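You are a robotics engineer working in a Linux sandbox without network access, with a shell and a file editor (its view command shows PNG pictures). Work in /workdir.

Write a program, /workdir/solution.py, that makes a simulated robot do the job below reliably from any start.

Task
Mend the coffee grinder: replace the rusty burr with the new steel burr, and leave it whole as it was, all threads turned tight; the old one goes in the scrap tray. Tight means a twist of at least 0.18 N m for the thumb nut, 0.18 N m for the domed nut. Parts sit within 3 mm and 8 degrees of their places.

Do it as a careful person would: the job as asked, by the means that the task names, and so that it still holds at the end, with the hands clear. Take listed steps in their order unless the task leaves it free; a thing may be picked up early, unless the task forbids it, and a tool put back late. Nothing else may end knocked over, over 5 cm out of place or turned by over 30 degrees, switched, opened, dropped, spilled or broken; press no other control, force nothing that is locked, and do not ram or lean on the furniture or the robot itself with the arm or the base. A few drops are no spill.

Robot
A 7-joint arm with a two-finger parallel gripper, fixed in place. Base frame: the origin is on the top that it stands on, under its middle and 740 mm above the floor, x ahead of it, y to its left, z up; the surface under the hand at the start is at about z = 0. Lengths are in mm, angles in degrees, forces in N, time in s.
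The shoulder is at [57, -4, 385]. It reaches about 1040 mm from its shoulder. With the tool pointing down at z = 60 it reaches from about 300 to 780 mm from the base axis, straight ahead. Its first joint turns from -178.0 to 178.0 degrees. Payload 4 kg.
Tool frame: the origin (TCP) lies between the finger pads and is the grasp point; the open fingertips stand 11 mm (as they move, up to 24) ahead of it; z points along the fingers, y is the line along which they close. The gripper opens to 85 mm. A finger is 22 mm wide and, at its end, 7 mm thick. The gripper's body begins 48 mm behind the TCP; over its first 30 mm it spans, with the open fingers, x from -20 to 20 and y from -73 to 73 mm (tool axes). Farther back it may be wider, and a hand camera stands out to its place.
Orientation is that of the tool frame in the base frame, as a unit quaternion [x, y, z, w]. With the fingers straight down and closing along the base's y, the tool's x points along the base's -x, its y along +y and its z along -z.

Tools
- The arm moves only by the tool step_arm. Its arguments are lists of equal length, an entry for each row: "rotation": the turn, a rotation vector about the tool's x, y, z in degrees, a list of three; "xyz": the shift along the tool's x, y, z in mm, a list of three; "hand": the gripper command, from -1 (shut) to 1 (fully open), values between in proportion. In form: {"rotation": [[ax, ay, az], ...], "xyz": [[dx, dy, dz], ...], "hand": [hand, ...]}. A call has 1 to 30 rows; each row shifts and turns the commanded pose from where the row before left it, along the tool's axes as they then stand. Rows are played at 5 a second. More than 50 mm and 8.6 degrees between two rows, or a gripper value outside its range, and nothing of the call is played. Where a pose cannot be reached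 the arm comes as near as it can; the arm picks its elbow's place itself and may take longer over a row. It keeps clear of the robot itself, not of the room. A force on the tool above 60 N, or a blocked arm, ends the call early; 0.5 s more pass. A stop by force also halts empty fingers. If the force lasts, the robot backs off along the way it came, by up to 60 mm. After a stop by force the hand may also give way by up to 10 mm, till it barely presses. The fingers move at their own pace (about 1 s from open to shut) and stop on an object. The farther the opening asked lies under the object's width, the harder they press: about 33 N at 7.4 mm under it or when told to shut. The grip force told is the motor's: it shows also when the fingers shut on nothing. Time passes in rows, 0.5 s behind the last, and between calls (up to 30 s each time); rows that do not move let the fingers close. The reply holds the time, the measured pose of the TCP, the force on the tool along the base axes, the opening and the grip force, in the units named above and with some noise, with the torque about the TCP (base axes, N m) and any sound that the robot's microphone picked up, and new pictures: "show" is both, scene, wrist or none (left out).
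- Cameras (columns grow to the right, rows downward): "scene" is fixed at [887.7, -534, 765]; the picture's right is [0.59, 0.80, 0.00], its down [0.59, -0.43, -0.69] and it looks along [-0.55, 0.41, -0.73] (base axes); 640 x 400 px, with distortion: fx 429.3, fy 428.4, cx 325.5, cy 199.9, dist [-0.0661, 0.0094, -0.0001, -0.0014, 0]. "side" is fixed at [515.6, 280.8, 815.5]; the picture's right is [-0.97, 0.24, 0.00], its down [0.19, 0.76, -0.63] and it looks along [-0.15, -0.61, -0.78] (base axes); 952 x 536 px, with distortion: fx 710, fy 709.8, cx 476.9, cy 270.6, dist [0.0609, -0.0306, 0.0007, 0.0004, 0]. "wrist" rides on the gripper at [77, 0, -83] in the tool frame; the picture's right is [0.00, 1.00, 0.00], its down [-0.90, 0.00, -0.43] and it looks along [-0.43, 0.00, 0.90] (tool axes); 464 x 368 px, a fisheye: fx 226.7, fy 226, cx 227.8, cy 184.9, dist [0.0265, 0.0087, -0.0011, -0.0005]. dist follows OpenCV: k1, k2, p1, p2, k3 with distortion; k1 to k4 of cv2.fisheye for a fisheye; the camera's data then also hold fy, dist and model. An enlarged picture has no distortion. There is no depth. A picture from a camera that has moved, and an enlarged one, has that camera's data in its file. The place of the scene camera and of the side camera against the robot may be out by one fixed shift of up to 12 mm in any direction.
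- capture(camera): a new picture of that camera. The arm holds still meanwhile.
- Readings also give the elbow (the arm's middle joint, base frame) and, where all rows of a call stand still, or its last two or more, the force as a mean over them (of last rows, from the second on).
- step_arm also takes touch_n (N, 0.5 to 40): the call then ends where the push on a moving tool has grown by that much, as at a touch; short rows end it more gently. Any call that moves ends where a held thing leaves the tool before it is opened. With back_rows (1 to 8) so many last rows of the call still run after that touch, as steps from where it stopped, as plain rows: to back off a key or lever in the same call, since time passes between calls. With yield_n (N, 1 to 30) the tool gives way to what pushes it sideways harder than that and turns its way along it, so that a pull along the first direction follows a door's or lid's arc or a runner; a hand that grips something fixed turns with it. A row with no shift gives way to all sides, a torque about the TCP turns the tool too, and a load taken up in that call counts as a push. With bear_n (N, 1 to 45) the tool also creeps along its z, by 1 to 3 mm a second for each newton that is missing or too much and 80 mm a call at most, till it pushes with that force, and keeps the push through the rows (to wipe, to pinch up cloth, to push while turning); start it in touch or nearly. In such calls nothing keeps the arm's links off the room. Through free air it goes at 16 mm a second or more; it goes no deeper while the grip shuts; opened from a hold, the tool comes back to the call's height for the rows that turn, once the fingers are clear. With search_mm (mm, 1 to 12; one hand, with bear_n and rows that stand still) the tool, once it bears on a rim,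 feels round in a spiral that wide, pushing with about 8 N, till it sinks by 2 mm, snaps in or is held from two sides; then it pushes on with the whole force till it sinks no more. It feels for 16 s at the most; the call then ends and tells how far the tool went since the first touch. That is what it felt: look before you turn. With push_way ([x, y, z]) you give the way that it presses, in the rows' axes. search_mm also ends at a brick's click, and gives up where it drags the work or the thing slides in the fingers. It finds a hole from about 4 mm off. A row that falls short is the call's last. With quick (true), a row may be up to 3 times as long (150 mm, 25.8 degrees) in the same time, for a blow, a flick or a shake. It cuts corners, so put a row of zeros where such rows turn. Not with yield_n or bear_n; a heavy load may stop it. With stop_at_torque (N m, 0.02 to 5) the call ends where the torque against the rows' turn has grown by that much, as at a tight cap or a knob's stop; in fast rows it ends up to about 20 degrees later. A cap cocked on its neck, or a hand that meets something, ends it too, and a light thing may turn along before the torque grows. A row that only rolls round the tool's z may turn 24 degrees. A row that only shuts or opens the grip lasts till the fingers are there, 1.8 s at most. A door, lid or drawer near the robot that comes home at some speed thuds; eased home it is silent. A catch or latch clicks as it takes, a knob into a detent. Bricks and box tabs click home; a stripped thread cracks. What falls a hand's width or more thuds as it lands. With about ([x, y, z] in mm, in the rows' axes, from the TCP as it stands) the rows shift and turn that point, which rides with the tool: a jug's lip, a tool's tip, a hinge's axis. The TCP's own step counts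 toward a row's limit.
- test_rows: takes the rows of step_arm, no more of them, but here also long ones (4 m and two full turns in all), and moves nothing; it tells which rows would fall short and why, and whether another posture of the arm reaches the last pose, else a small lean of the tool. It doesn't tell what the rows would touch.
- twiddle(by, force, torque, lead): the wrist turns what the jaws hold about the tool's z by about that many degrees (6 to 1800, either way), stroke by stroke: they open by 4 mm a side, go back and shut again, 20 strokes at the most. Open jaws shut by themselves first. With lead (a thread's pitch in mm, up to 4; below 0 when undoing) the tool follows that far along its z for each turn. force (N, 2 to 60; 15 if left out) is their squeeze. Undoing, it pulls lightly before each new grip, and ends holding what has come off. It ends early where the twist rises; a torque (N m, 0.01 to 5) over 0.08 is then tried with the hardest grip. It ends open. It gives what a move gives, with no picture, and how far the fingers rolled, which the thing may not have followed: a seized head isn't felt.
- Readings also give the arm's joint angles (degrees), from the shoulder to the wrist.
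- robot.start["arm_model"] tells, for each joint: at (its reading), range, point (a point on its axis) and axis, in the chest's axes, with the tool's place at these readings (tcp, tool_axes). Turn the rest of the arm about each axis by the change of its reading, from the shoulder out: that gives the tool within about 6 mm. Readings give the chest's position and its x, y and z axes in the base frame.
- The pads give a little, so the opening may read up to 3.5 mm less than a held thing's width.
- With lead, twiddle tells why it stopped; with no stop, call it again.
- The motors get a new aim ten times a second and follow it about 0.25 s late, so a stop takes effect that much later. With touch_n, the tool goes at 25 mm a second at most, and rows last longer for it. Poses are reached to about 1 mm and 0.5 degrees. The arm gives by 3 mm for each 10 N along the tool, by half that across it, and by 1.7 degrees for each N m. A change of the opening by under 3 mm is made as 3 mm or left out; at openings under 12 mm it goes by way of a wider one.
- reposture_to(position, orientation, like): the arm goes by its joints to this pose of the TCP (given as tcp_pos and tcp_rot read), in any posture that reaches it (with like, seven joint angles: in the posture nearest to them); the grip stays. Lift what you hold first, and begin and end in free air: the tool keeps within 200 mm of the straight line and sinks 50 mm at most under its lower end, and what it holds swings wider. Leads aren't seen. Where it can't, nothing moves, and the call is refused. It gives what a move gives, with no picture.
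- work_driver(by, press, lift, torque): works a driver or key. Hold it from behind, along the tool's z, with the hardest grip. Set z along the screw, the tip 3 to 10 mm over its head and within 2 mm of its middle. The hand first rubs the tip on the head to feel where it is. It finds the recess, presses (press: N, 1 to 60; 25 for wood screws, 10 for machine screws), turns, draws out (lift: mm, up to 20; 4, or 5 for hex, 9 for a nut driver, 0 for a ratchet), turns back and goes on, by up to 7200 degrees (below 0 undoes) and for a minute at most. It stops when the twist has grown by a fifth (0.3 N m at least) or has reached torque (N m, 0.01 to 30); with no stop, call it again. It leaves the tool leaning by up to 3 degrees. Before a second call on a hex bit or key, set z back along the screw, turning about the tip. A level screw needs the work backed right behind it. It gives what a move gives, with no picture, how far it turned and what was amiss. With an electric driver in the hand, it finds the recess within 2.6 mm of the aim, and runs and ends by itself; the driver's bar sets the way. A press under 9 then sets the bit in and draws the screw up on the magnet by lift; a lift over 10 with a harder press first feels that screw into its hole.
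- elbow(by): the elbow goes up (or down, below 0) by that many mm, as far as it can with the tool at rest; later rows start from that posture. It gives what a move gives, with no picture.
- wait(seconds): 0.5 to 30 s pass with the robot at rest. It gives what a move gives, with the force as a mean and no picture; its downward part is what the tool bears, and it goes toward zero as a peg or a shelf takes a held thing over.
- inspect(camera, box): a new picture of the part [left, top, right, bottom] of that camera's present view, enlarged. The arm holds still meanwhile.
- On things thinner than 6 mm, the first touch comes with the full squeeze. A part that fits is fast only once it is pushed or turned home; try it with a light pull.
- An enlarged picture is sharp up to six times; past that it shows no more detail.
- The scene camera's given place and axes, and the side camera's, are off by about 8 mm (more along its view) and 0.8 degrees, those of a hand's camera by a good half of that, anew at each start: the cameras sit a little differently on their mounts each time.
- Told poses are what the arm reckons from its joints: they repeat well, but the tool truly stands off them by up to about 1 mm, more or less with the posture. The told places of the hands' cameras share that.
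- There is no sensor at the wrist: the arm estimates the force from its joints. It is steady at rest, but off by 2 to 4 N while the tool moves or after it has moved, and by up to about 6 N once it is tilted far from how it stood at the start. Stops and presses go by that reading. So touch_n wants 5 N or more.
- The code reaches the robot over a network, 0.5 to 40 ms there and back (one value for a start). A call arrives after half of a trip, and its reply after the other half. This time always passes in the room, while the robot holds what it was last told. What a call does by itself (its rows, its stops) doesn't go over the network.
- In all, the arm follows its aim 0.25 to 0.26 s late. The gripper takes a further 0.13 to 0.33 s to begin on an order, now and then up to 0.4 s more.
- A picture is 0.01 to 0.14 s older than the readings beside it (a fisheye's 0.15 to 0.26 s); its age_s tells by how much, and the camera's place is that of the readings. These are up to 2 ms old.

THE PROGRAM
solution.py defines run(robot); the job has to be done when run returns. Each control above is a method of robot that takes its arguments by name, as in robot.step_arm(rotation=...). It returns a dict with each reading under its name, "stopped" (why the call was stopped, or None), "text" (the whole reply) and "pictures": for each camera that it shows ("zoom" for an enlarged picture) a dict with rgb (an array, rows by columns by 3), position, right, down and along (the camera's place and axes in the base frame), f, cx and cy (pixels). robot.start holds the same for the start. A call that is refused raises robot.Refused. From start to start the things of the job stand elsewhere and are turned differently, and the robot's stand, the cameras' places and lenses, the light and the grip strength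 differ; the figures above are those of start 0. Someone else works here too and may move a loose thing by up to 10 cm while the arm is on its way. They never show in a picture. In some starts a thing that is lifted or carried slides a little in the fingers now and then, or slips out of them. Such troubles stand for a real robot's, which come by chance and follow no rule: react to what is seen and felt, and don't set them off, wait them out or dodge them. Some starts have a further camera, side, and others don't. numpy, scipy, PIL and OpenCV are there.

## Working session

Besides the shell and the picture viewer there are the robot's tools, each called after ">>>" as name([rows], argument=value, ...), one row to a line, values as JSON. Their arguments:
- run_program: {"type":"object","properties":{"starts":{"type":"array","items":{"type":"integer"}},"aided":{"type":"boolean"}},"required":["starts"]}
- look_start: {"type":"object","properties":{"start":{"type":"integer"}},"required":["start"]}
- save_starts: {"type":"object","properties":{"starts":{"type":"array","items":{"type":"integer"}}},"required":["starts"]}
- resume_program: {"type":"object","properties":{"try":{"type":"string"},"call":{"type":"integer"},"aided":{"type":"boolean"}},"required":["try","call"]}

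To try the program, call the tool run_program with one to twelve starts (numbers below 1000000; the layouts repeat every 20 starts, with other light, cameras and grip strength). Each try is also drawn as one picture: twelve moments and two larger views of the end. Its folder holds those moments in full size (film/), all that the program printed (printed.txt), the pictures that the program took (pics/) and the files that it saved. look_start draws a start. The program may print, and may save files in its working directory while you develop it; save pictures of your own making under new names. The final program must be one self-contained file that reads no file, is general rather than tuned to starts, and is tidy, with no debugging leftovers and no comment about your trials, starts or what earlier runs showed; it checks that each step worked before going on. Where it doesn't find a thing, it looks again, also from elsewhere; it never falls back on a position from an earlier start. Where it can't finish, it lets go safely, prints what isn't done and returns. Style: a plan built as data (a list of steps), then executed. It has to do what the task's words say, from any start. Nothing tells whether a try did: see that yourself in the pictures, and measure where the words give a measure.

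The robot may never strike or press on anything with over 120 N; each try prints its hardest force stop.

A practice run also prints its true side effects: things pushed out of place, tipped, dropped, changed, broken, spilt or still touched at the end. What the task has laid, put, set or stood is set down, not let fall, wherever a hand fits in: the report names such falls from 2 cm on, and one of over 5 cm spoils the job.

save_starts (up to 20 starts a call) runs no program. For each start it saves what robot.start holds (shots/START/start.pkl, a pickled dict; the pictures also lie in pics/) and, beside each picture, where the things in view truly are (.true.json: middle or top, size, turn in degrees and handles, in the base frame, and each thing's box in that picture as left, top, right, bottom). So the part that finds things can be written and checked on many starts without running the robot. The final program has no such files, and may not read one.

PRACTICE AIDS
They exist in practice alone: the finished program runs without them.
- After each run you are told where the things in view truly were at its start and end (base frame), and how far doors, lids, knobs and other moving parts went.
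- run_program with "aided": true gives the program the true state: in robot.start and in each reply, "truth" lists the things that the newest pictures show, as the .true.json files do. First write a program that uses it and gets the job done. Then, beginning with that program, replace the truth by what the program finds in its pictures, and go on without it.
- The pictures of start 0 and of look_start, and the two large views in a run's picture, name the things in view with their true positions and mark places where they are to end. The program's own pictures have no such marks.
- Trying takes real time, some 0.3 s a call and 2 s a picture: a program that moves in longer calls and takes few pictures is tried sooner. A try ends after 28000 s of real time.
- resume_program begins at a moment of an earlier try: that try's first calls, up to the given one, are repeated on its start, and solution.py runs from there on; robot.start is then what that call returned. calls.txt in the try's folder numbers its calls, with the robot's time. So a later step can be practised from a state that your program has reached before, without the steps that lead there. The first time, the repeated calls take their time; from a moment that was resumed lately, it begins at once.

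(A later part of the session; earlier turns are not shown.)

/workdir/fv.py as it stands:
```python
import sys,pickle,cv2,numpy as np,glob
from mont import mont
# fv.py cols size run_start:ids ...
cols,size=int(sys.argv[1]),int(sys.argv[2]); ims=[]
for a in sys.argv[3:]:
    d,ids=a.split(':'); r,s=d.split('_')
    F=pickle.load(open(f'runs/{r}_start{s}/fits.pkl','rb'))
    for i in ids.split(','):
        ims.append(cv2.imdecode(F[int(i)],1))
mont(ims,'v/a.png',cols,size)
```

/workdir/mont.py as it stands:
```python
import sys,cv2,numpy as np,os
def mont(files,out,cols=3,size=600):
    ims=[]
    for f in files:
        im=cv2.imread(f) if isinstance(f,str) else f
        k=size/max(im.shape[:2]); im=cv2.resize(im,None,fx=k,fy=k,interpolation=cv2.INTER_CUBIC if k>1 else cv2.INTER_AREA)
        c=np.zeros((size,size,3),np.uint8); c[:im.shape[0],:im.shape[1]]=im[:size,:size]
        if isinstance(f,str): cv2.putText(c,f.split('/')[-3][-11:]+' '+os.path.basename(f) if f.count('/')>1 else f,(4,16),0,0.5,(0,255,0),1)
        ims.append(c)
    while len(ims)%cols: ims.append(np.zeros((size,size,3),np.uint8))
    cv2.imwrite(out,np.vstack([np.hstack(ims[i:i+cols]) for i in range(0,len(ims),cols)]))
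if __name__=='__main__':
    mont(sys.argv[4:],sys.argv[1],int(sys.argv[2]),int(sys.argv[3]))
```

>>> run_program(starts=[0,1,3,5,11,16])

```text
start 0: the program ran to its end; ended at 35 s after 35 calls; force stops 0; side effects: none; picture: runs/010_start0/film.png
truly, at the start (base frame, mm): new steel burr middle [359.0, -217.0, 30.0], turned 147.0 degrees; bridge bar middle [480.0, -195.0, 119.0], turned 0.0 degrees; grinder crank middle [480.0, -232.0, 150.0], turned 0.0 degrees; thumb nut middle [418.0, -195.0, 132.0], turned 0.0 degrees; thumb nut middle [542.0, -195.0, 132.0], turned 0.0 degrees; domed nut middle [480.0, -195.0, 160.0], turned 0.0 degrees; rusty burr middle [480.0, -195.0, 90.0], turned 0.0 degrees; mend scrap top [652.0, -175.0, 13.0], turned -4.0 degrees; blue coffee grinder middle [480.0, -195.0, 85.0], turned 0.0 degrees; grey project board middle [480.0, -215.0, 5.0], turned 0.0 degrees
truly, at the end (base frame, mm): new steel burr middle [359.0, -217.0, 30.0], turned 147.0 degrees; bridge bar middle [480.0, -195.0, 119.0], turned 0.0 degrees; grinder crank middle [480.0, -232.0, 150.0], turned 0.0 degrees; thumb nut middle [418.0, -195.0, 132.0], turned 0.0 degrees; thumb nut middle [542.0, -195.0, 132.0], turned 0.0 degrees; domed nut middle [480.0, -195.0, 160.0], turned 0.0 degrees; rusty burr middle [480.0, -195.0, 90.0], turned 0.0 degrees; mend scrap top [652.0, -175.0, 13.0], turned -4.0 degrees; blue coffee grinder middle [480.0, -195.0, 85.0], turned 0.0 degrees; grey project board middle [480.0, -215.0, 5.0], turned 0.0 degrees; scrap tray middle [652.0, -175.0, 21.0], turned -4.0 degrees
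recent call last):
  File "solution.py", line 1289, in run
    log('== off',n); job.take_off(T[n])
                     ~~~~~~~~~~~~^^^^^^
  File "solution.py", line 1143, in take_off
    self.lift_off(part)
    ~~~~~~~~~~~~~^^^^^^
  File "solution.py", line 1130, in lift_off
    self.unscrew(part)
    ~~~~~~~~~~~~^^^^^^
  File "solution.py", line 1120, in unscrew
    self.round_nut(nut, -STROKE / 2)
    ~~~~~~~~~~~~~~^^^^^^^^^^^^^^^^^^
  File "solution.py", line 1111, in round_nut
    raise Trouble(f"the {nut.name} is not on its thread")
<run_path>.Trouble: the domed nut is not on its thread

[35, 23] 34.7

start 1: the program ran to its end; ended at 245 s after 163 calls; force stops 0; side effects: none; picture: runs/010_start1/film.png
truly, at the start (base frame, mm): new steel burr middle [741.0, -225.0, 30.0], turned 171.0 degrees; bridge bar middle [682.0, -53.0, 119.0], turned 135.0 degrees; grinder crank middle [708.0, -27.0, 150.0], turned 135.0 degrees; thumb nut middle [726.0, -97.0, 132.0], turned 135.0 degrees; thumb nut middle [639.0, -9.0, 132.0], turned 135.0 degrees; domed nut middle [682.0, -53.0, 160.0], turned 135.0 degrees; rusty burr middle [682.0, -53.0, 90.0], turned 135.0 degrees; mend scrap top [547.0, 54.0, 13.0], turned 131.0 degrees; yellow t-shirt middle [306.0, 208.0, 22.0], its own corners (two of the hem, then the upper outer ends) [[325.0, 259.0, 3.0], [308.0, 200.0, 2.0], [239.0, 228.0, 1.0], [419.0, 157.0, 1.0]], the middle of its top edge [299.0, 150.0, 2.0], 22% lying open; scrap tray middle [547.0, 54.0, 21.0], turned 131.0 degrees
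truly, at the end (base frame, mm): new steel burr middle [741.0, -225.0, 30.0], turned 171.0 degrees; bridge bar middle [683.0, -53.0, 119.0], turned 135.0 degrees; grinder crank middle [645.0, 154.0, 26.0], turned 170.0 degrees; thumb nut middle [726.0, -97.0, 132.0], turned 135.0 degrees; thumb nut middle [639.0, -10.0, 132.0], turned 135.0 degrees; domed nut middle [714.0, 111.0, 19.0], turned 125.0 degrees; rusty burr middle [683.0, -53.0, 90.0], turned 135.0 degrees; mend scrap top [547.0, 54.0, 13.0], turned 131.0 degrees; blue coffee grinder middle [683.0, -53.0, 85.0], turned 135.0 degrees; grey project board middle [697.0, -39.0, 5.0], turned 135.0 degrees; scrap tray middle [547.0, 54.0, 21.0], turned 131.0 degrees; yellow t-shirt middle [306.0, 208.0, 22.0], its own corners (two of the hem, then the upper outer ends) [[325.0, 259.0, 3.0], [308.0, 200.0, 2.0], [239.0, 228.0, 1.0], [419.0, 157.0, 1.0]], the middle of its top edge [299.0, 150.0, 2.0], 22% lying open
 "solution.py", line 1130, in lift_off
    self.unscrew(part)
    ~~~~~~~~~~~~^^^^^^
  File "solution.py", line 1118, in unscrew
    self.reach_mounted(nut, -STROKE / 2)
    ~~~~~~~~~~~~~~~~~~^^^^^^^^^^^^^^^^^^
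  File "solution.py", line 1089, in reach_mounted
    self.travel(self.grip_pose(part, spin))
    ~~~~~~~~~~~^^^^^^^^^^^^^^^^^^^^^^^^^^^^
  File "solution.py", line 881, in travel
    self.arm.call("elbow", by=200)
    ~~~~~~~~~~~~~^^^^^^^^^^^^^^^^^
  File "solution.py", line 510, in call
    raise Trouble("the arm fell short of a pose")
<run_path>.Trouble: the arm fell short of a pose

[163, 82] 244.5

start 3: the program ran to its end; ended at 36 s after 39 calls; force stops 0; side effects: none; picture: runs/010_start3/film.png
truly, at the start (base frame, mm): new steel burr middle [479.0, 151.0, 30.0], turned 28.0 degrees; bridge bar middle [445.0, 380.0, 119.0], turned 90.0 degrees; grinder crank middle [482.0, 380.0, 150.0], turned 90.0 degrees; thumb nut middle [445.0, 318.0, 132.0], turned 90.0 degrees; thumb nut middle [445.0, 442.0, 132.0], turned 90.0 degrees; domed nut middle [445.0, 380.0, 160.0], turned 90.0 degrees; rusty burr middle [445.0, 380.0, 90.0], turned 90.0 degrees; mend scrap top [425.0, 552.0, 13.0], turned 86.0 degrees; blue coffee grinder middle [445.0, 380.0, 85.0], turned 90.0 degrees
truly, at the end (base frame, mm): new steel burr middle [479.0, 151.0, 30.0], turned 28.0 degrees; bridge bar middle [445.0, 380.0, 119.0], turned 90.0 degrees; grinder crank middle [482.0, 380.0, 150.0], turned 90.0 degrees; thumb nut middle [445.0, 318.0, 132.0], turned 90.0 degrees; thumb nut middle [445.0, 442.0, 132.0], turned 90.0 degrees; domed nut middle [445.0, 380.0, 160.0], turned 90.0 degrees; rusty burr middle [445.0, 380.0, 90.0], turned 90.0 degrees; mend scrap top [425.0, 552.0, 13.0], turned 86.0 degrees; blue coffee grinder middle [445.0, 380.0, 85.0], turned 90.0 degrees; grey project board middle [465.0, 380.0, 5.0], turned 90.0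 degrees; scrap tray middle [425.0, 552.0, 21.0], turned 86.0 degrees
recent call last):
  File "solution.py", line 1289, in run
    log('== off',n); job.take_off(T[n])
                     ~~~~~~~~~~~~^^^^^^
  File "solution.py", line 1143, in take_off
    self.lift_off(part)
    ~~~~~~~~~~~~~^^^^^^
  File "solution.py", line 1130, in lift_off
    self.unscrew(part)
    ~~~~~~~~~~~~^^^^^^
  File "solution.py", line 1120, in unscrew
    self.round_nut(nut, -STROKE / 2)
    ~~~~~~~~~~~~~~^^^^^^^^^^^^^^^^^^
  File "solution.py", line 1111, in round_nut
    raise Trouble(f"the {nut.name} is not on its thread")
<run_path>.Trouble: the domed nut is not on its thread

[39, 55] 35.5

start 5: the program ran to its end; ended at 36 s after 39 calls; force stops 0; side effects: none; picture: runs/010_start5/film.png
truly, at the start (base frame, mm): new steel burr middle [358.0, 326.0, 30.0], turned 90.0 degrees; bridge bar middle [445.0, 480.0, 119.0], turned 90.0 degrees; grinder crank middle [482.0, 480.0, 150.0], turned 90.0 degrees; thumb nut middle [445.0, 418.0, 132.0], turned 90.0 degrees; thumb nut middle [445.0, 542.0, 132.0], turned 90.0 degrees; domed nut middle [445.0, 480.0, 160.0], turned 90.0 degrees; rusty burr middle [445.0, 480.0, 90.0], turned 90.0 degrees; mend scrap top [425.0, 652.0, 13.0], turned 86.0 degrees
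truly, at the end (base frame, mm): new steel burr middle [358.0, 326.0, 30.0], turned 90.0 degrees; bridge bar middle [445.0, 480.0, 119.0], turned 90.0 degrees; grinder crank middle [482.0, 480.0, 150.0], turned 90.0 degrees; thumb nut middle [445.0, 418.0, 132.0], turned 90.0 degrees; thumb nut middle [445.0, 542.0, 132.0], turned 90.0 degrees; domed nut middle [445.0, 480.0, 160.0], turned 90.0 degrees; rusty burr middle [445.0, 480.0, 90.0], turned 90.0 degrees; mend scrap top [425.0, 652.0, 13.0], turned 86.0 degrees; blue coffee grinder middle [445.0, 480.0, 85.0], turned 90.0 degrees; grey project board middle [465.0, 480.0, 5.0], turned 90.0 degrees; scrap tray middle [425.0, 652.0, 21.0], turned 86.0 degrees
recent call last):
  File "solution.py", line 1289, in run
    log('== off',n); job.take_off(T[n])
                     ~~~~~~~~~~~~^^^^^^
  File "solution.py", line 1143, in take_off
    self.lift_off(part)
    ~~~~~~~~~~~~~^^^^^^
  File "solution.py", line 1130, in lift_off
    self.unscrew(part)
    ~~~~~~~~~~~~^^^^^^
  File "solution.py", line 1120, in unscrew
    self.round_nut(nut, -STROKE / 2)
    ~~~~~~~~~~~~~~^^^^^^^^^^^^^^^^^^
  File "solution.py", line 1111, in round_nut
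    raise Trouble(f"the {nut.name} is not on its thread")
<run_path>.Trouble: the domed nut is not on its thread

[39, 55] 35.7

start 11: the program ran to its end; ended at 43 s after 47 calls; force stops 0; side effects: none; picture: runs/010_start11/film.png
truly, at the start (base frame, mm): new steel burr middle [453.0, 230.0, 27.0], turned -103.0 degrees; bridge bar middle [445.0, 480.0, 119.0], turned 90.0 degrees; grinder crank middle [482.0, 480.0, 150.0], turned 90.0 degrees; thumb nut middle [445.0, 418.0, 132.0], turned 90.0 degrees; thumb nut middle [445.0, 542.0, 132.0], turned 90.0 degrees; domed nut middle [445.0, 480.0, 160.0], turned 90.0 degrees; rusty burr middle [445.0, 480.0, 90.0], turned 90.0 degrees; mend scrap top [425.0, 652.0, 13.0], turned 86.0 degrees; blue coffee grinder middle [445.0, 480.0, 85.0], turned 90.0 degrees
truly, at the end (base frame, mm): new steel burr middle [453.0, 230.0, 27.0], turned -103.0 degrees; bridge bar middle [445.0, 480.0, 119.0], turned 90.0 degrees; grinder crank middle [482.0, 480.0, 150.0], turned 90.0 degrees; thumb nut middle [445.0, 418.0, 132.0], turned 90.0 degrees; thumb nut middle [445.0, 542.0, 132.0], turned 90.0 degrees; domed nut middle [445.0, 480.0, 160.0], turned 90.0 degrees; rusty burr middle [445.0, 480.0, 90.0], turned 90.0 degrees; mend scrap top [425.0, 652.0, 13.0], turned 86.0 degrees; blue coffee grinder middle [445.0, 480.0, 85.0], turned 90.0 degrees; grey project board middle [465.0, 480.0, 5.0], turned 90.0 degrees; scrap tray middle [425.0, 652.0, 21.0], turned 86.0 degrees
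recent call last):
  File "solution.py", line 1289, in run
    log('== off',n); job.take_off(T[n])
                     ~~~~~~~~~~~~^^^^^^
  File "solution.py", line 1143, in take_off
    self.lift_off(part)
    ~~~~~~~~~~~~~^^^^^^
  File "solution.py", line 1130, in lift_off
    self.unscrew(part)
    ~~~~~~~~~~~~^^^^^^
  File "solution.py", line 1120, in unscrew
    self.round_nut(nut, -STROKE / 2)
    ~~~~~~~~~~~~~~^^^^^^^^^^^^^^^^^^
  File "solution.py", line 1111, in round_nut
    raise Trouble(f"the {nut.name} is not on its thread")
<run_path>.Trouble: the domed nut is not on its thread

[47, 95] 43.4

start 16: the program ran to its end; ended at 55 s after 51 calls; force stops 0; side effects: none; picture: runs/010_start16/film.png
truly, at the start (base frame, mm): new steel burr middle [300.0, -31.0, 30.0], turned 73.0 degrees; bridge bar middle [430.0, -95.0, 119.0], turned 0.0 degrees; grinder crank middle [430.0, -132.0, 150.0], turned 0.0 degrees; thumb nut middle [368.0, -95.0, 132.0], turned 0.0 degrees; thumb nut middle [492.0, -95.0, 132.0], turned 0.0 degrees; domed nut middle [430.0, -95.0, 160.0], turned 0.0 degrees; rusty burr middle [430.0, -95.0, 90.0], turned 0.0 degrees; mend scrap top [602.0, -75.0, 13.0], turned -4.0 degrees; blue coffee grinder middle [430.0, -95.0, 85.0], turned 0.0 degrees; scrap tray middle [602.0, -75.0, 21.0], turned -4.0 degrees; grey project board middle [430.0, -115.0, 5.0], turned 0.0 degrees
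truly, at the end (base frame, mm): new steel burr middle [300.0, -31.0, 30.0], turned 73.0 degrees; bridge bar middle [430.0, -95.0, 119.0], turned 0.0 degrees; grinder crank middle [430.0, -132.0, 150.0], turned 0.0 degrees; thumb nut middle [368.0, -95.0, 132.0], turned 0.0 degrees; thumb nut middle [492.0, -95.0, 132.0], turned 0.0 degrees; domed nut middle [430.0, -95.0, 160.0], turned 0.0 degrees; rusty burr middle [430.0, -95.0, 90.0], turned 0.0 degrees; mend scrap top [602.0, -75.0, 13.0], turned -4.0 degrees; blue coffee grinder middle [430.0, -95.0, 85.0], turned 0.0 degrees; grey project board middle [430.0, -115.0, 5.0], turned 0.0 degrees; scrap tray middle [602.0, -75.0, 21.0], turned -4.0 degrees
recent call last):
  File "solution.py", line 1289, in run
    log('== off',n); job.take_off(T[n])
                     ~~~~~~~~~~~~^^^^^^
  File "solution.py", line 1143, in take_off
    self.lift_off(part)
    ~~~~~~~~~~~~~^^^^^^
  File "solution.py", line 1130, in lift_off
    self.unscrew(part)
    ~~~~~~~~~~~~^^^^^^
  File "solution.py", line 1120, in unscrew
    self.round_nut(nut, -STROKE / 2)
    ~~~~~~~~~~~~~~^^^^^^^^^^^^^^^^^^
  File "solution.py", line 1111, in round_nut
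    raise Trouble(f"the {nut.name} is not on its thread")
<run_path>.Trouble: the domed nut is not on its thread

[51, 43] 55.2
```

```bash
cd /workdir && cut -c1-260 runs/010_start0/log.txt | head -70; for s in 1 3 5 11 16; do echo == $s; grep -E "see_mounted" runs/010_start$s/log.txt | cut -c1-200 | head -12; done; grep -B3 -A3 elbow runs/010_start1/log.txt | cut -c1-420 | head -20
```

```text
1 t=0.9 grip<survey n=2  p=[405.6,-360.8,416.3] h=180.0 l=[0.1,-0.0] F=[0.0,0.0,0.0] T=0.0 o=85.2 q=15.8,-127.9 
2 t=1.9 rest<calibrate<survey wait {'seconds': 0.5} p=[405.6,-360.8,416.3] h=180.0 l=[0.1,-0.0] F=[0.0,0.0,0.0] T=0.0 o=85.2 q=15.8,-127.9 
   fit#1 calibrate<survey open_pads v=1 q=0.97 x=[2.44,-0.55,-2.9,0.27,0.12,-0.11] at=[405.6,-360.8,416.3] yaw=180.0 tilt=179.9 
4 t=6.7 go<travel<look_down_on n=20  p=[437.0,-152.8,289.8] h=-21.8 l=[-0.1,0.0] F=[-0.6,0.1,0.6] T=0.02 o=85.2 q=-21.3,-9.2 
5 t=7.7 rest<shoot<survey wait {'seconds': 0.5} p=[437.1,-153.1,290.1] h=-22.0 l=[0.0,-0.0] F=[-0.7,-0.1,0.7] T=0.03 o=85.2 q=-21.2,-9.3 
   fit#2 see_grinder<scan_grinder<survey grinder v=1 q=0.99 x=[-1.08,1.55,-0.09,0.1] at=[478.92,-194.45,-0.09] yaw=0.1 tilt=0.0 
   fit#3 see_grinder<scan_grinder<survey grinder v=1 q=1.00 x=[-0.01,-0.03,-0.05,-0.0] at=[478.92,-194.49,-0.14] yaw=0.1 tilt=0.0 
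10 t=10.4 go<travel<survey n=3  p=[479.1,-195.0,219.9] h=-24.8 l=[0.2,0.3] F=[0.9,-0.8,0.4] T=0.08 o=85.2 q=-18.5,-11.8 
11 t=11.4 rest<shoot<see_grinder wait {'seconds': 0.5} p=[478.9,-194.8,220.3] h=-24.8 l=[0.0,0.2] F=[0.9,-0.8,0.4] T=0.07 o=85.2 q=-18.5,-11.8 
   fit#4 see_grinder<survey grinder v=1 q=0.97 x=[0.19,0.16,0.23,0.0] at=[479.11,-194.33,0.09] yaw=0.1 tilt=0.0 
   fit#5 calibrate<survey grinder v=2 q=0.99 x=[-0.14,0.04,0.17,0.1,-0.07,0.07,0.42,0.23,-0.28,-0.08] at=[479.53,-194.09,-0.19] yaw=0.0 tilt=0.0 
   fit#6 note_crank<survey crank_arm v=1 q=1.00 x=[-0.07,0.03,-0.35,0.08] at=[479.56,-194.02,124.47] yaw=-89.9 tilt=0.0 
   fit#7 note_crank<survey crank_arm v=1 q=0.36 x=[0.65,-0.78,-0.08,-2.44] at=[480.18,-194.88,124.73] yaw=-2.4 tilt=0.0 
   fit#8 note_crank<survey crank_arm v=1 q=0.11 x=[0.48,0.01,0.44,1.08] at=[479.52,-193.61,125.25] yaw=91.1 tilt=0.0 
   fit#9 note_crank<survey crank_arm v=1 q=0.22 x=[-0.05,0.46,-0.11,3.76] at=[479.58,-194.55,124.7] yaw=-176.2 tilt=0.0 
16 t=12.7 go<travel<look_down_on n=2  p=[442.1,-176.2,290.3] h=-24.7 l=[-0.2,-0.2] F=[-1.4,1.6,-0.8] T=0.01 o=85.2 q=-20.5,-9.4 
17 t=13.7 rest<shoot<scan wait {'seconds': 0.5} p=[442.6,-176.5,289.8] h=-24.8 l=[-0.1,0.0] F=[-1.1,2.0,-0.3] T=-0.04 o=85.2 q=-20.5,-9.4 
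   fit#10 examine<scan<find tray v=1 q=1.00 x=[1.22,0.11,0.05,-4.0] at=[648.75,-173.98,8.86] yaw=-4.0 tilt=0.0 
   fit#11 examine<scan<find tray v=1 q=0.99 x=[0.65,-0.25,0.87,-1.0,-1.55,-4.26] at=[648.18,-174.35,9.69] yaw=-4.2 tilt=1.8 
20 t=19.8 go<travel<look_down_on n=1  p=[443.4,-177.1,289.6] h=-24.8 l=[-0.1,0.0] F=[-1.0,1.2,-0.7] T=-0.09 o=85.2 q=-20.5,-9.4 
21 t=20.8 rest<shoot<scan wait {'seconds': 0.5} p=[443.4,-177.1,289.6] h=-24.8 l=[-0.1,0.0] F=[-0.9,1.1,-0.6] T=-0.08 o=85.2 q=-20.5,-9.4 
   fit#12 examine<scan<find burr v=1 q=0.82 x=[-0.72,-0.32,-0.93] at=[357.81,-216.41,7.89] yaw=0.0 tilt=0.0 
   fit#13 examine<scan<find burr v=1 q=0.82 x=[-0.9,-0.29,-0.79,0.04,0.36] at=[357.63,-216.38,8.02] yaw=0.0 tilt=0.4 
   fit#14 examine<scan<find burr v=1 q=0.40 x=[-0.69,-0.01,0.17] at=[338.45,-207.67,4.22] yaw=2.5 tilt=25.0 
   fit#15 examine<scan<find burr v=1 q=0.41 x=[-1.08,-1.78,1.33,-2.77,0.59] at=[338.44,-209.65,5.04] yaw=2.6 tilt=24.3 
   fit#16 examine<scan<find burr v=1 q=0.36 x=[-0.71,0.09,0.34] at=[338.49,-225.41,4.36] yaw=-2.5 tilt=25.0 
   fit#17 examine<scan<find burr v=1 q=0.46 x=[-0.94,3.6,1.69,5.13,0.37] at=[338.63,-221.68,4.93] yaw=-2.6 tilt=23.2 
   fit#18 examine<scan<find burr v=1 q=0.32 x=[-0.47,-0.24,-0.92] at=[344.36,-201.5,3.0] yaw=2.4 tilt=25.0 
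   fit#19 examine<scan<find burr v=1 q=0.41 x=[1.02,-4.04,2.13,-7.24,-0.85] at=[346.31,-206.09,4.05] yaw=2.1 tilt=18.5 
== off domed nut
24 t=26.3 go<travel<reach_mounted n=19  p=[479.9,-194.5,211.7] h=-175.0 l=[0.1,0.0] F=[0.2,2.7,1.1] T=0.01 o=85.2 q=18.2,-137.5 
25 t=28.0 grip<reach_mounted<unscrew n=2  p=[479.9,-194.6,211.8] h=-175.0 l=[0.1,0.0] F=[0.2,2.7,1.1] T=0.02 o=37.6 q=18.2,-137.5 
26 t=29.0 rest<shoot<see_grinder wait {'seconds': 0.5} p=[479.9,-194.6,211.9] h=-175.0 l=[0.1,0.0] F=[0.2,2.7,1.1] T=0.01 o=37.6 q=18.2,-137.5 
   fit#20 see_grinder<locate_grinder<reach_mounted grinder v=1 q=1.00 x=[0.05,0.08,-0.11,-0.11] at=[479.58,-194.01,-0.3] yaw=-0.1 tilt=0.0 
28 t=29.8 go<reach_mounted<unscrew n=1  p=[479.4,-193.8,208.2] h=-175.0 l=[0.2,0.0] F=[0.6,1.0,0.7] T=0.03 o=37.6 q=18.1,-137.4 
29 t=30.8 rest<shoot<see_grinder wait {'seconds': 0.5} p=[479.4,-193.8,208.2] h=-175.0 l=[0.1,0.0] F=[0.6,0.9,0.8] T=0.0 o=37.6 q=18.1,-137.4 
   fit#21 see_grinder<reach_mounted<unscrew grinder v=1 q=1.00 x=[-0.09,0.13,-0.01,-0.0] at=[479.49,-193.88,-0.31] yaw=-0.1 tilt=0.0 
31 t=32.8 reach_down<reach_mounted<unscrew n=7 {'touch_n': 9} p=[479.3,-193.8,175.2] h=-175.0 l=[0.1,0.0] F=[2.2,0.1,0.1] T=0.06 o=37.6 q=17.2,-136.0 
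32 t=33.7 grip<round_nut<unscrew n=2  p=[479.5,-193.7,175.8] h=-175.0 l=[0.1,0.0] F=[2.2,0.1,0.1] T=0.07 o=37.6 q=17.2,-136.0 
33 t=34.7 rest<shoot<see_grinder wait {'seconds': 0.5} p=[479.4,-193.7,175.7] h=-175.0 l=[0.1,0.0] F=[2.2,0.1,0.1] T=0.06 o=37.6 q=17.2,-136.0 
   fit#22 see_grinder<round_nut<unscrew grinder v=1 q=1.00 x=[0.06,-0.17,0.1,-0.02] at=[479.55,-194.05,-0.21] yaw=-0.1 tilt=0.0 
   fit#23 see_mounted<round_nut<unscrew domed_nut v=1 q=0.33 x=[-0.02,-0.02,0.03] at=[479.53,-194.08,149.82] yaw=-0.1 tilt=0.0 
Traceback (most recent call last):
  File "solution.py",line 1289,in run
    log('== off',n); job.take_off(T[n])
                     ~~~~~~~~~~~~^^^^^^
  File "solution.py",line 1143,in take_off
    self.lift_off(part)
    ~~~~~~~~~~~~~^^^^^^
  File "solution.py",line 1130,in lift_off
    self.unscrew(part)
    ~~~~~~~~~~~~^^^^^^
  File "solution.py",line 1120,in unscrew
    self.round_nut(nut,-STROKE / 2)
    ~~~~~~~~~~~~~~^^^^^^^^^^^^^^^^^^
  File "solution.py",line 1111,in round_nut
    raise Trouble(f"the {nut.name} is not on its thread")
<run_path>.Trouble: the domed nut is not on its thread

== 1
   fit#55 see_mounted<round_nut<unscrew domed_nut v=1 q=0.49 x=[0.03,-0.0,-0.28] at=[682.18,-52.81,149.25] yaw=134.9 tilt=0.0 
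   fit#57 see_mounted<round_nut<unscrew domed_nut v=1 q=0.52 x=[0.01,-0.0,0.94] at=[682.25,-53.01,150.14] yaw=134.9 tilt=0.0 
   fit#59 see_mounted<round_nut<unscrew domed_nut v=1 q=0.49 x=[-0.01,-0.01,0.79] at=[682.32,-52.88,150.95] yaw=135.0 tilt=0.0 
   fit#61 see_mounted<round_nut<unscrew domed_nut v=1 q=0.46 x=[-0.01,-0.02,0.84] at=[682.23,-52.86,151.94] yaw=135.0 tilt=0.0 
   fit#63 see_mounted<round_nut<unscrew domed_nut v=1 q=0.47 x=[0.03,-0.03,0.81] at=[682.33,-52.83,152.59] yaw=134.9 tilt=0.0 
   fit#65 see_mounted<round_nut<unscrew domed_nut v=1 q=0.44 x=[-0.0,-0.02,0.92] at=[682.38,-53.22,153.64] yaw=135.0 tilt=0.0 
   fit#67 see_mounted<round_nut<unscrew domed_nut v=1 q=0.46 x=[0.07,-0.02,0.88] at=[682.31,-53.17,154.51] yaw=134.9 tilt=0.0 
   fit#69 see_mounted<round_nut<unscrew domed_nut v=1 q=0.49 x=[0.01,-0.02,0.77] at=[682.41,-53.07,155.37] yaw=134.9 tilt=0.0 
   fit#71 see_mounted<round_nut<unscrew domed_nut v=1 q=0.49 x=[-0.04,0.03,0.12] at=[682.49,-53.36,155.21] yaw=134.9 tilt=0.0 
   fit#73 see_mounted<round_nut<unscrew domed_nut v=1 q=0.50 x=[-0.04,-0.01,-0.28] at=[682.55,-53.34,155.08] yaw=134.9 tilt=0.0 
== 3
   fit#55 see_mounted<round_nut<unscrew domed_nut v=1 q=0.30 x=[0.03,0.04,0.07] at=[444.97,380.19,149.91] yaw=89.9 tilt=0.0 
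== 5
   fit#55 see_mounted<round_nut<unscrew domed_nut v=1 q=0.33 x=[0.01,0.03,0.2] at=[444.91,479.92,150.14] yaw=90.1 tilt=0.0 
== 11
   fit#95 see_mounted<round_nut<unscrew domed_nut v=1 q=0.37 x=[-0.0,0.01,0.34] at=[445.08,479.41,149.97] yaw=90.0 tilt=0.0 
== 16
   fit#43 see_mounted<round_nut<unscrew domed_nut v=1 q=0.30 x=[-0.01,-0.02,-0.15] at=[429.65,-95.14,150.21] yaw=-0.1 tilt=0.0 
== off first thumb nut
161 t=236.0 go<rise<travel n=6  p=[638.9,129.7,206.6] h=80.0 l=[-14.0,2.6] F=[-1.2,-0.5,-0.7] T=-0.29 o=38.0 q=13.1,63.0 
162 t=242.3 go<travel<reach_mounted n=29  p=[637.9,-9.1,204.3] h=-151.0 l=[-0.1,-0.3] F=[-1.2,0.5,-0.2] T=0.05 o=38.0 q=60.1,-117.1 
163 t=244.5 travel<reach_mounted<unscrew elbow {'by': 200} p=[637.8,-8.7,204.8] h=-151.2 l=[-0.1,-0.1] F=[-2.0,0.4,-1.4] T=-0.01 o=38.0 q=17.6,-139.9 ['out of reach,approached as far as the arm can: row 1']
Traceback (most recent call last):
  File "solution.py",line 1289,in run
    log('== off',n); job.take_off(T[n])
--
    self.travel(self.grip_pose(part,spin))
    ~~~~~~~~~~~^^^^^^^^^^^^^^^^^^^^^^^^^^^^
  File "solution.py",line 881,in travel
    self.arm.call("elbow",by=200)
    ~~~~~~~~~~~~~^^^^^^^^^^^^^^^^^
  File "solution.py",line 510,in call
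    raise Trouble("the arm fell short of a pose")
```

```bash
cd /workdir && python3 fv.py 3 520 010_0:23 010_1:55,65,73 010_3:55 010_16:43; sed -n '/== off domed/,$p' runs/010_start1/log.txt | cut -c1-230 | tail -n +45 | head -130
```

```text
71 t=99.2 go<settle<round_nut n=1  p=[682.4,-52.6,179.2] h=-154.7 l=[0.2,-0.3] F=[-2.3,-1.1,0.2] T=0.17 o=38.0 q=60.0,-120.7 
72 t=100.7 grip<unscrew<lift_off n=2  p=[682.5,-52.9,179.2] h=-154.7 l=[0.4,0.1] F=[-1.3,-1.9,0.2] T=0.19 o=25.6 q=59.9,-120.9 
73 t=105.7 roll<unscrew<lift_off n=13  p=[682.6,-52.9,179.8] h=145.3 l=[0.3,0.0] F=[-0.5,1.1,-0.4] T=0.02 o=25.6 q=-67.4,119.3 
74 t=107.0 grip<round_nut<unscrew n=2  p=[682.6,-52.9,179.9] h=145.3 l=[0.3,0.0] F=[-0.8,-0.3,-0.9] T=-0.02 o=37.6 q=-67.3,119.4 
75 t=111.9 roll<round_nut<unscrew n=13  p=[682.3,-53.0,180.9] h=-155.3 l=[0.4,-0.2] F=[-1.7,-0.6,-1.0] T=0.1 o=37.6 q=62.0,-120.6 
76 t=112.9 rest<shoot<see_grinder wait {'seconds': 0.5} p=[681.7,-52.9,180.3] h=-154.9 l=[0.5,-0.0] F=[-1.7,-0.1,-1.4] T=0.14 o=37.6 q=61.7,-120.4 
   fit#64 see_grinder<round_nut<unscrew grinder v=1 q=0.96 x=[-0.28,0.22,0.14,0.04] at=[682.37,-53.23,-0.39] yaw=135.0 tilt=0.0 
   fit#65 see_mounted<round_nut<unscrew domed_nut v=1 q=0.44 x=[-0.0,-0.02,0.92] at=[682.38,-53.22,153.64] yaw=135.0 tilt=0.0 
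79 t=113.8 go<settle<round_nut n=1  p=[681.9,-52.5,179.5] h=-155.0 l=[-0.0,0.2] F=[-1.7,-0.3,-0.6] T=0.19 o=37.6 q=61.9,-120.8 
80 t=114.5 go<settle<round_nut n=1  p=[682.6,-53.2,179.4] h=-155.0 l=[-0.0,0.2] F=[-2.4,-0.8,-0.2] T=0.04 o=37.6 q=61.8,-120.9 
81 t=115.8 grip<unscrew<lift_off n=2  p=[682.4,-52.9,180.8] h=-154.6 l=[-0.0,0.0] F=[-3.5,1.4,0.3] T=0.01 o=26.0 q=61.9,-120.4 
82 t=120.7 roll<unscrew<lift_off n=13  p=[682.3,-52.8,181.9] h=145.4 l=[-0.1,-0.2] F=[-4.1,0.8,1.4] T=0.0 o=26.0 q=-61.2,121.1 
83 t=122.2 grip<round_nut<unscrew n=2  p=[682.5,-53.3,180.7] h=145.4 l=[-0.1,-0.2] F=[-1.7,-0.6,0.5] T=0.01 o=37.6 q=-61.1,121.2 
84 t=127.2 roll<round_nut<unscrew n=13  p=[682.2,-53.6,181.2] h=-155.3 l=[-0.1,-0.2] F=[-1.2,-1.2,-1.0] T=-0.02 o=37.6 q=60.3,-121.4 
85 t=128.2 rest<shoot<see_grinder wait {'seconds': 0.5} p=[682.1,-53.4,181.0] h=-155.0 l=[0.0,-0.2] F=[-1.4,-1.3,-1.2] T=0.02 o=37.6 q=60.1,-121.1 
   fit#66 see_grinder<round_nut<unscrew grinder v=1 q=0.97 x=[0.02,0.02,-0.02,-0.03] at=[682.34,-53.23,-0.41] yaw=134.9 tilt=0.0 
   fit#67 see_mounted<round_nut<unscrew domed_nut v=1 q=0.46 x=[0.07,-0.02,0.88] at=[682.31,-53.17,154.51] yaw=134.9 tilt=0.0 
88 t=130.0 grip<unscrew<lift_off n=2  p=[682.0,-53.1,181.1] h=-155.0 l=[0.0,-0.1] F=[-2.5,-0.1,-0.7] T=0.03 o=24.8 q=60.1,-121.1 
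89 t=135.0 roll<unscrew<lift_off n=13  p=[681.9,-52.4,182.7] h=145.3 l=[-0.1,-0.2] F=[-4.6,3.9,-1.1] T=-0.16 o=24.8 q=-66.0,119.4 
90 t=136.7 grip<round_nut<unscrew n=2  p=[681.9,-52.4,182.6] h=145.4 l=[0.0,-0.3] F=[-1.2,1.6,-1.6] T=-0.16 o=38.0 q=-65.8,119.6 
91 t=141.7 roll<round_nut<unscrew n=13  p=[682.4,-52.5,182.3] h=-155.3 l=[-0.2,-0.2] F=[-0.6,-0.2,-0.7] T=0.05 o=38.0 q=66.9,-119.4 
92 t=142.7 rest<shoot<see_grinder wait {'seconds': 0.5} p=[682.3,-52.9,182.2] h=-155.0 l=[-0.1,-0.1] F=[-1.0,-0.8,-0.4] T=0.04 o=38.0 q=66.7,-119.1 
   fit#68 see_grinder<round_nut<unscrew grinder v=1 q=0.97 x=[0.05,-0.14,0.09,0.02] at=[682.4,-53.1,-0.31] yaw=134.9 tilt=0.0 
   fit#69 see_mounted<round_nut<unscrew domed_nut v=1 q=0.49 x=[0.01,-0.02,0.77] at=[682.41,-53.07,155.37] yaw=134.9 tilt=0.0 
95 t=144.3 grip<unscrew<lift_off n=2  p=[682.3,-52.8,182.3] h=-155.0 l=[-0.1,-0.1] F=[-0.9,-0.5,0.0] T=0.04 o=25.6 q=66.7,-119.1 
96 t=149.3 roll<unscrew<lift_off n=13  p=[682.8,-53.1,183.2] h=145.1 l=[0.3,0.0] F=[-1.9,1.9,-0.9] T=0.02 o=25.6 q=-52.5,124.6 
97 t=150.6 grip<round_nut<unscrew n=2  p=[682.5,-53.1,184.3] h=144.7 l=[0.2,-0.1] F=[-1.5,1.5,-1.4] T=-0.05 o=37.6 q=-52.3,124.2 
98 t=155.7 roll<round_nut<unscrew n=13  p=[682.3,-52.6,184.4] h=-154.8 l=[-0.1,-0.2] F=[-1.7,0.9,-0.7] T=-0.04 o=37.6 q=63.4,-119.9 
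99 t=156.7 rest<shoot<see_grinder wait {'seconds': 0.5} p=[682.2,-53.1,184.0] h=-154.9 l=[-0.1,-0.2] F=[-1.6,1.1,-1.2] T=0.0 o=37.6 q=63.3,-119.9 
   fit#70 see_grinder<round_nut<unscrew grinder v=1 q=0.97 x=[-0.21,0.1,-0.27,-0.01] at=[682.48,-53.31,-0.58] yaw=134.9 tilt=0.0 
   fit#71 see_mounted<round_nut<unscrew domed_nut v=1 q=0.49 x=[-0.04,0.03,0.12] at=[682.49,-53.36,155.21] yaw=134.9 tilt=0.0 
102 t=157.6 go<settle<round_nut n=1  p=[682.5,-53.3,181.5] h=-154.9 l=[-0.1,-0.2] F=[-1.4,1.2,-0.7] T=0.06 o=37.6 q=63.2,-119.9 
103 t=159.1 grip<unscrew<lift_off n=2  p=[682.5,-53.3,181.4] h=-154.9 l=[-0.4,0.0] F=[-2.2,0.9,-0.8] T=0.12 o=26.0 q=63.4,-120.3 
104 t=164.0 roll<unscrew<lift_off n=13  p=[682.4,-53.2,182.5] h=145.1 l=[0.1,0.1] F=[-2.2,3.2,-0.1] T=-0.09 o=26.0 q=-51.0,125.1 
105 t=165.3 grip<round_nut<unscrew n=2  p=[682.5,-54.0,182.7] h=145.1 l=[0.1,0.1] F=[-1.4,0.1,0.7] T=-0.03 o=37.6 q=-50.8,125.3 
106 t=170.4 roll<round_nut<unscrew n=13  p=[682.4,-53.5,182.4] h=-155.0 l=[0.0,-0.2] F=[-2.4,-0.3,-1.5] T=0.06 o=37.6 q=53.3,-123.8 
107 t=171.4 rest<shoot<see_grinder wait {'seconds': 0.5} p=[682.4,-53.6,182.2] h=-154.9 l=[0.0,-0.1] F=[-2.6,0.0,-1.2] T=0.07 o=37.6 q=53.1,-123.7 
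   fit#72 see_grinder<round_nut<unscrew grinder v=1 q=0.97 x=[-0.02,-0.02,0.15,-0.02] at=[682.51,-53.32,-0.44] yaw=134.9 tilt=0.0 
   fit#73 see_mounted<round_nut<unscrew domed_nut v=1 q=0.50 x=[-0.04,-0.01,-0.28] at=[682.55,-53.34,155.08] yaw=134.9 tilt=0.0 
110 t=173.0 grip<unscrew<lift_off n=2  p=[682.5,-53.4,182.4] h=-154.9 l=[0.0,-0.2] F=[-2.5,0.5,-0.9] T=0.07 o=24.8 q=53.1,-123.7 
111 t=173.9 grip<close_on<lift_off n=2  p=[682.4,-53.5,182.4] h=-154.9 l=[0.0,-0.2] F=[-2.6,0.6,-0.8] T=0.07 o=24.8 q=53.1,-123.7 
112 t=175.4 lift_off<take_off n=5 {'touch_n': 12} p=[682.2,-53.5,201.4] h=-154.9 l=[-0.1,-0.1] F=[-2.0,-1.1,-2.8] T=-0.13 o=24.8 q=53.6,-124.4 
113 t=176.2 go<rise<park n=1  p=[682.7,-53.4,218.3] h=-154.9 l=[-0.1,-0.2] F=[-0.4,-1.0,-2.1] T=-0.01 o=24.8 q=53.9,-125.1 
114 t=177.2 rest<shoot<felt_test wait {'seconds': 0.5} p=[682.7,-53.5,218.0] h=-154.9 l=[0.0,-0.1] F=[-0.7,-1.0,-2.3] T=-0.01 o=24.8 q=53.8,-125.1 
116 t=185.2 go<travel<park n=22  p=[712.3,111.1,216.2] h=20.0 l=[0.0,0.5] F=[-1.3,0.7,-1.2] T=-0.15 o=24.8 q=20.8,18.8 
117 t=186.3 rest<shoot<felt_test wait {'seconds': 0.5} p=[712.5,111.1,217.1] h=20.0 l=[0.1,0.4] F=[-1.3,0.9,-0.8] T=-0.18 o=24.8 q=20.8,18.7 
119 t=187.7 go<set_down<park n=4  p=[712.0,111.2,81.3] h=19.9 l=[0.1,0.4] F=[-2.5,0.1,-0.1] T=-0.02 o=24.8 q=18.3,20.0 
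120 t=188.8 rest<shoot<see_held wait {'seconds': 0.5} p=[712.1,111.3,81.3] h=19.9 l=[0.1,0.4] F=[-2.3,0.2,0.0] T=-0.07 o=24.8 q=18.3,19.9 
   fit#74 see_held<set_down<park domed_nut v=1 q=0.47 x=[-0.05,0.02,0.09] at=[711.81,111.3,54.07] yaw=19.9 tilt=0.2 hold=[-0.12,-0.02,27.23]
122 t=189.7 go<set_down<park n=2  p=[713.1,111.7,46.6] h=19.9 l=[0.1,0.4] F=[-0.7,0.4,-1.8] T=0.06 o=24.8 q=19.6,20.9 
123 t=192.7 set_down<park<take_off n=17 {'touch_n': 6} p=[713.5,111.7,35.7] h=19.9 l=[-0.2,0.2] F=[-1.4,-0.4,-0.6] T=0.05 o=24.8 q=19.4,20.7 ["stopped in row 12: the force on the tool changed by as much as was asked; the commanded
124 t=194.0 grip<let_go<set_down n=2  p=[713.4,111.6,35.6] h=19.9 l=[-0.2,0.2] F=[-1.4,-0.2,-1.0] T=0.0 o=38.0 q=19.4,20.7 
125 t=195.3 go<set_down<park n=4  p=[713.2,111.7,80.8] h=19.9 l=[-0.2,0.2] F=[-1.8,-0.3,-0.4] T=-0.14 o=38.0 q=19.7,20.3 
126 t=196.3 rest<shoot<see wait {'seconds': 0.5} p=[713.1,111.8,80.3] h=19.9 l=[-0.2,0.2] F=[-1.7,-0.3,-0.5] T=-0.14 o=38.0 q=19.7,20.3 
   fit#75 see<set_down<park domed_nut v=1 q=0.60 x=[-0.0,-0.27,-0.12] at=[713.37,111.35,8.44] yaw=20.0 tilt=0.0 
   fit#76 see<set_down<park domed_nut v=1 q=0.59 x=[-0.04,-0.01,-0.07] at=[713.33,111.33,8.37] yaw=20.0 tilt=0.0 
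== off crank
128 t=198.1 go<rise<travel n=6  p=[713.0,112.0,213.3] h=19.9 l=[-0.2,0.2] F=[-1.2,-0.9,-0.7] T=-0.19 o=38.0 q=20.2,18.3 
129 t=199.4 go<travel<reach_mounted n=4  p=[682.2,-52.4,213.2] h=45.2 l=[0.1,0.0] F=[-1.7,0.9,1.0] T=0.08 o=38.0 q=15.0,57.6 
130 t=200.3 grip<reach_mounted<lift_off n=2  p=[682.4,-52.9,212.3] h=45.0 l=[-0.1,0.1] F=[-1.6,0.6,1.1] T=0.08 o=38.0 q=15.2,57.3 
131 t=201.3 rest<shoot<see_grinder wait {'seconds': 0.5} p=[682.4,-52.9,212.4] h=45.0 l=[-0.1,0.1] F=[-1.7,0.7,1.1] T=0.07 o=38.0 q=15.2,57.3 
   fit#77 see_grinder<locate_grinder<reach_mounted grinder v=1 q=0.93 x=[0.91,0.13,-0.1,0.11] at=[681.78,-52.76,-0.54] yaw=135.0 tilt=0.0 
133 t=202.3 go<reach_mounted<lift_off n=1  p=[682.2,-52.4,183.7] h=45.0 l=[-0.1,0.1] F=[-1.4,1.4,-0.9] T=0.1 o=38.0 q=14.7,57.5 
134 t=203.3 rest<shoot<see_grinder wait {'seconds': 0.5} p=[682.2,-52.5,183.8] h=45.0 l=[-0.1,0.1] F=[-1.6,1.3,-0.8] T=0.11 o=38.0 q=14.7,57.5 
   fit#78 see_grinder<reach_mounted<lift_off grinder v=1 q=0.92 x=[0.04,-0.08,0.05,0.0] at=[681.8,-52.67,-0.49] yaw=135.0 tilt=0.0 
136 t=205.2 reach_down<reach_mounted<lift_off n=7 {'touch_n': 9} p=[682.3,-53.5,150.9] h=45.0 l=[-0.1,0.1] F=[-2.5,1.1,-0.6] T=0.06 o=38.0 q=14.1,57.8 
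137 t=206.2 rest<shoot<see_grinder wait {'seconds': 0.5} p=[682.4,-53.6,151.8] h=45.0 l=[-0.1,0.1] F=[-2.6,1.1,-0.5] T=0.06 o=38.0 q=14.1,57.8 
   fit#79 see_grinder<lift_off<take_off grinder v=1 q=0.88 x=[-0.23,0.01,0.09,0.03] at=[681.96,-52.85,-0.4] yaw=135.1 tilt=0.0 
139 t=207.0 go<settle<lift_off n=1  p=[682.3,-53.6,151.7] h=45.0 l=[-0.1,0.1] F=[-2.5,1.0,-0.5] T=0.06 o=38.0 q=14.1,57.8 
140 t=207.7 go<settle<lift_off n=1  p=[682.1,-51.8,151.6] h=45.0 l=[-0.1,0.1] F=[-2.8,0.9,-0.5] T=0.02 o=38.0 q=14.1,57.7 
141 t=208.4 go<settle<lift_off n=1  p=[681.2,-52.6,151.4] h=44.9 l=[0.2,-0.2] F=[-4.1,0.4,-1.1] T=0.04 o=38.0 q=13.8,58.1 
142 t=209.2 go<settle<lift_off n=1  p=[682.6,-53.1,152.2] h=45.0 l=[0.2,-0.4] F=[-4.4,0.4,-1.2] T=0.04 o=38.0 q=13.8,58.1 
143 t=209.9 go<settle<lift_off n=1  p=[682.0,-52.6,152.1] h=45.0 l=[-0.3,0.0] F=[-4.8,0.1,-1.5] T=-0.03 o=38.0 q=14.1,57.7 
144 t=211.4 grip<close_on<lift_off n=2  p=[682.0,-52.3,151.0] h=45.0 l=[-0.1,0.2] F=[-2.6,0.4,-1.4] T=-0.08 o=22.0 q=14.0,57.8 
145 t=214.3 lift_off<take_off n=12 {'touch_n': 12} p=[681.5,-52.8,195.7] h=45.0 l=[-0.0,0.4] F=[-1.3,1.2,-1.4] T=-0.21 o=22.0 q=15.5,57.8 
146 t=215.1 go<rise<park n=1  p=[682.0,-52.7,209.4] h=45.0 l=[-0.1,0.3] F=[-0.4,-0.4,-1.9] T=0.0 o=22.0 q=15.6,57.6 
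147 t=216.2 rest<shoot<felt_test wait {'seconds': 0.5} p=[681.8,-52.7,209.1] h=45.0 l=[-0.0,0.4] F=[-0.4,-0.3,-2.3] T=-0.01 o=22.0 q=15.6,57.6 
149 t=223.6 go<travel<park n=5  p=[637.9,120.1,211.0] h=79.9 l=[-16.1,2.7] F=[-1.4,-0.4,-1.6] T=0.03 o=22.0 q=15.4,63.4 
150 t=224.6 rest<shoot<felt_test wait {'seconds': 0.5} p=[637.8,119.8,211.1] h=80.1 l=[-15.9,2.7] F=[-0.9,-0.8,-2.1] T=-0.13 o=22.0 q=15.3,63.5 
152 t=225.7 go<set_down<park n=3  p=[638.8,120.5,82.4] h=79.9 l=[-15.8,2.6] F=[-3.2,-1.1,0.1] T=0.13 o=22.0 q=13.7,60.5 
153 t=226.7 rest<shoot<see_held wait {'seconds': 0.5} p=[638.2,119.5,82.0] h=79.9 l=[-15.9,2.7] F=[-3.6,-1.0,-0.7] T=0.08 o=22.0 q=13.7,60.6 
   fit#80 see_held<set_down<park crank v=1 q=0.81 x=[-0.02,0.05,0.46,1.78,0.24] at=[636.88,112.08,57.17] yaw=80.2 tilt=17.7 hold=[-0.34,-0.05,25.95]
155 t=227.8 go<set_down<park n=2  p=[638.0,119.2,47.5] h=80.0 l=[-14.2,2.6] F=[-2.7,-0.3,-3.8] T=0.13 o=22.0 q=13.8,61.9 
156 t=230.5 set_down<park<take_off n=17 {'touch_n': 6} p=[638.5,119.1,36.7] h=80.0 l=[-14.0,2.6] F=[-1.9,-1.7,-1.3] T=0.09 o=22.0 q=13.6,61.7 ["stopped in row 11: the force on the tool changed by as much as was asked; the commande
157 t=231.8 grip<let_go<set_down n=2  p=[638.5,119.1,36.7] h=80.0 l=[-14.0,2.6] F=[-1.7,-1.6,-1.7] T=0.09 o=38.0 q=13.6,61.7 
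158 t=233.2 go<set_down<park n=4  p=[639.5,130.1,79.8] h=80.0 l=[-14.0,2.6] F=[-2.3,-0.1,0.7] T=0.02 o=38.0 q=13.5,61.4 
159 t=234.2 rest<shoot<see wait {'seconds': 0.5} p=[639.7,129.8,79.9] h=80.0 l=[-14.0,2.6] F=[-2.3,0.0,0.9] T=0.01 o=38.0 q=13.5,61.4 
   fit#81 see<set_down<park crank v=1 q=0.98 x=[-0.39,0.56,-0.57,0.52,0.22,0.11] at=[636.58,112.07,11.19] yaw=80.1 tilt=16.2 
   fit#82 see<set_down<park crank v=1 q=0.98 x=[-0.01,0.01,-0.02,0.04,0.01,0.01] at=[636.56,112.05,11.17] yaw=80.1 tilt=16.2 
== off first thumb nut
161 t=236.0 go<rise<travel n=6  p=[638.9,129.7,206.6] h=80.0 l=[-14.0,2.6] F=[-1.2,-0.5,-0.7] T=-0.29 o=38.0 q=13.1,63.0 
162 t=242.3 go<travel<reach_mounted n=29  p=[637.9,-9.1,204.3] h=-151.0 l=[-0.1,-0.3] F=[-1.2,0.5,-0.2] T=0.05 o=38.0 q=60.1,-117.1 
163 t=244.5 travel<reach_mounted<unscrew elbow {'by': 200} p=[637.8,-8.7,204.8] h=-151.2 l=[-0.1,-0.1] F=[-2.0,0.4,-1.4] T=-0.01 o=38.0 q=17.6,-139.9 ['out of reach,approached as far as the arm can: row 1']
Traceback (most recent call last):
  File "solution.py",line 1289,in run
    log('== off',n); job.take_off(T[n])
                     ~~~~~~~~~~~~^^^^^^
  File "solution.py",line 1143,in take_off
    self.lift_off(part)
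    ~~~~~~~~~~~~~^^^^^^
  File "solution.py",line 1130,in lift_off
    self.unscrew(part)
    ~~~~~~~~~~~~^^^^^^
  File "solution.py",line 1118,in unscrew
    self.reach_mounted(nut,-STROKE / 2)
    ~~~~~~~~~~~~~~~~~~^^^^^^^^^^^^^^^^^^
  File "solution.py",line 1089,in reach_mounted
    self.travel(self.grip_pose(part,spin))
    ~~~~~~~~~~~^^^^^^^^^^^^^^^^^^^^^^^^^^^^
  File "solution.py",line 881,in travel
    self.arm.call("elbow",by=200)
    ~~~~~~~~~~~~~^^^^^^^^^^^^^^^^^
  File "solution.py",line 510,in call
    raise Trouble("the arm fell short of a pose")
<run_path>.Trouble: the arm fell short of a pose
```

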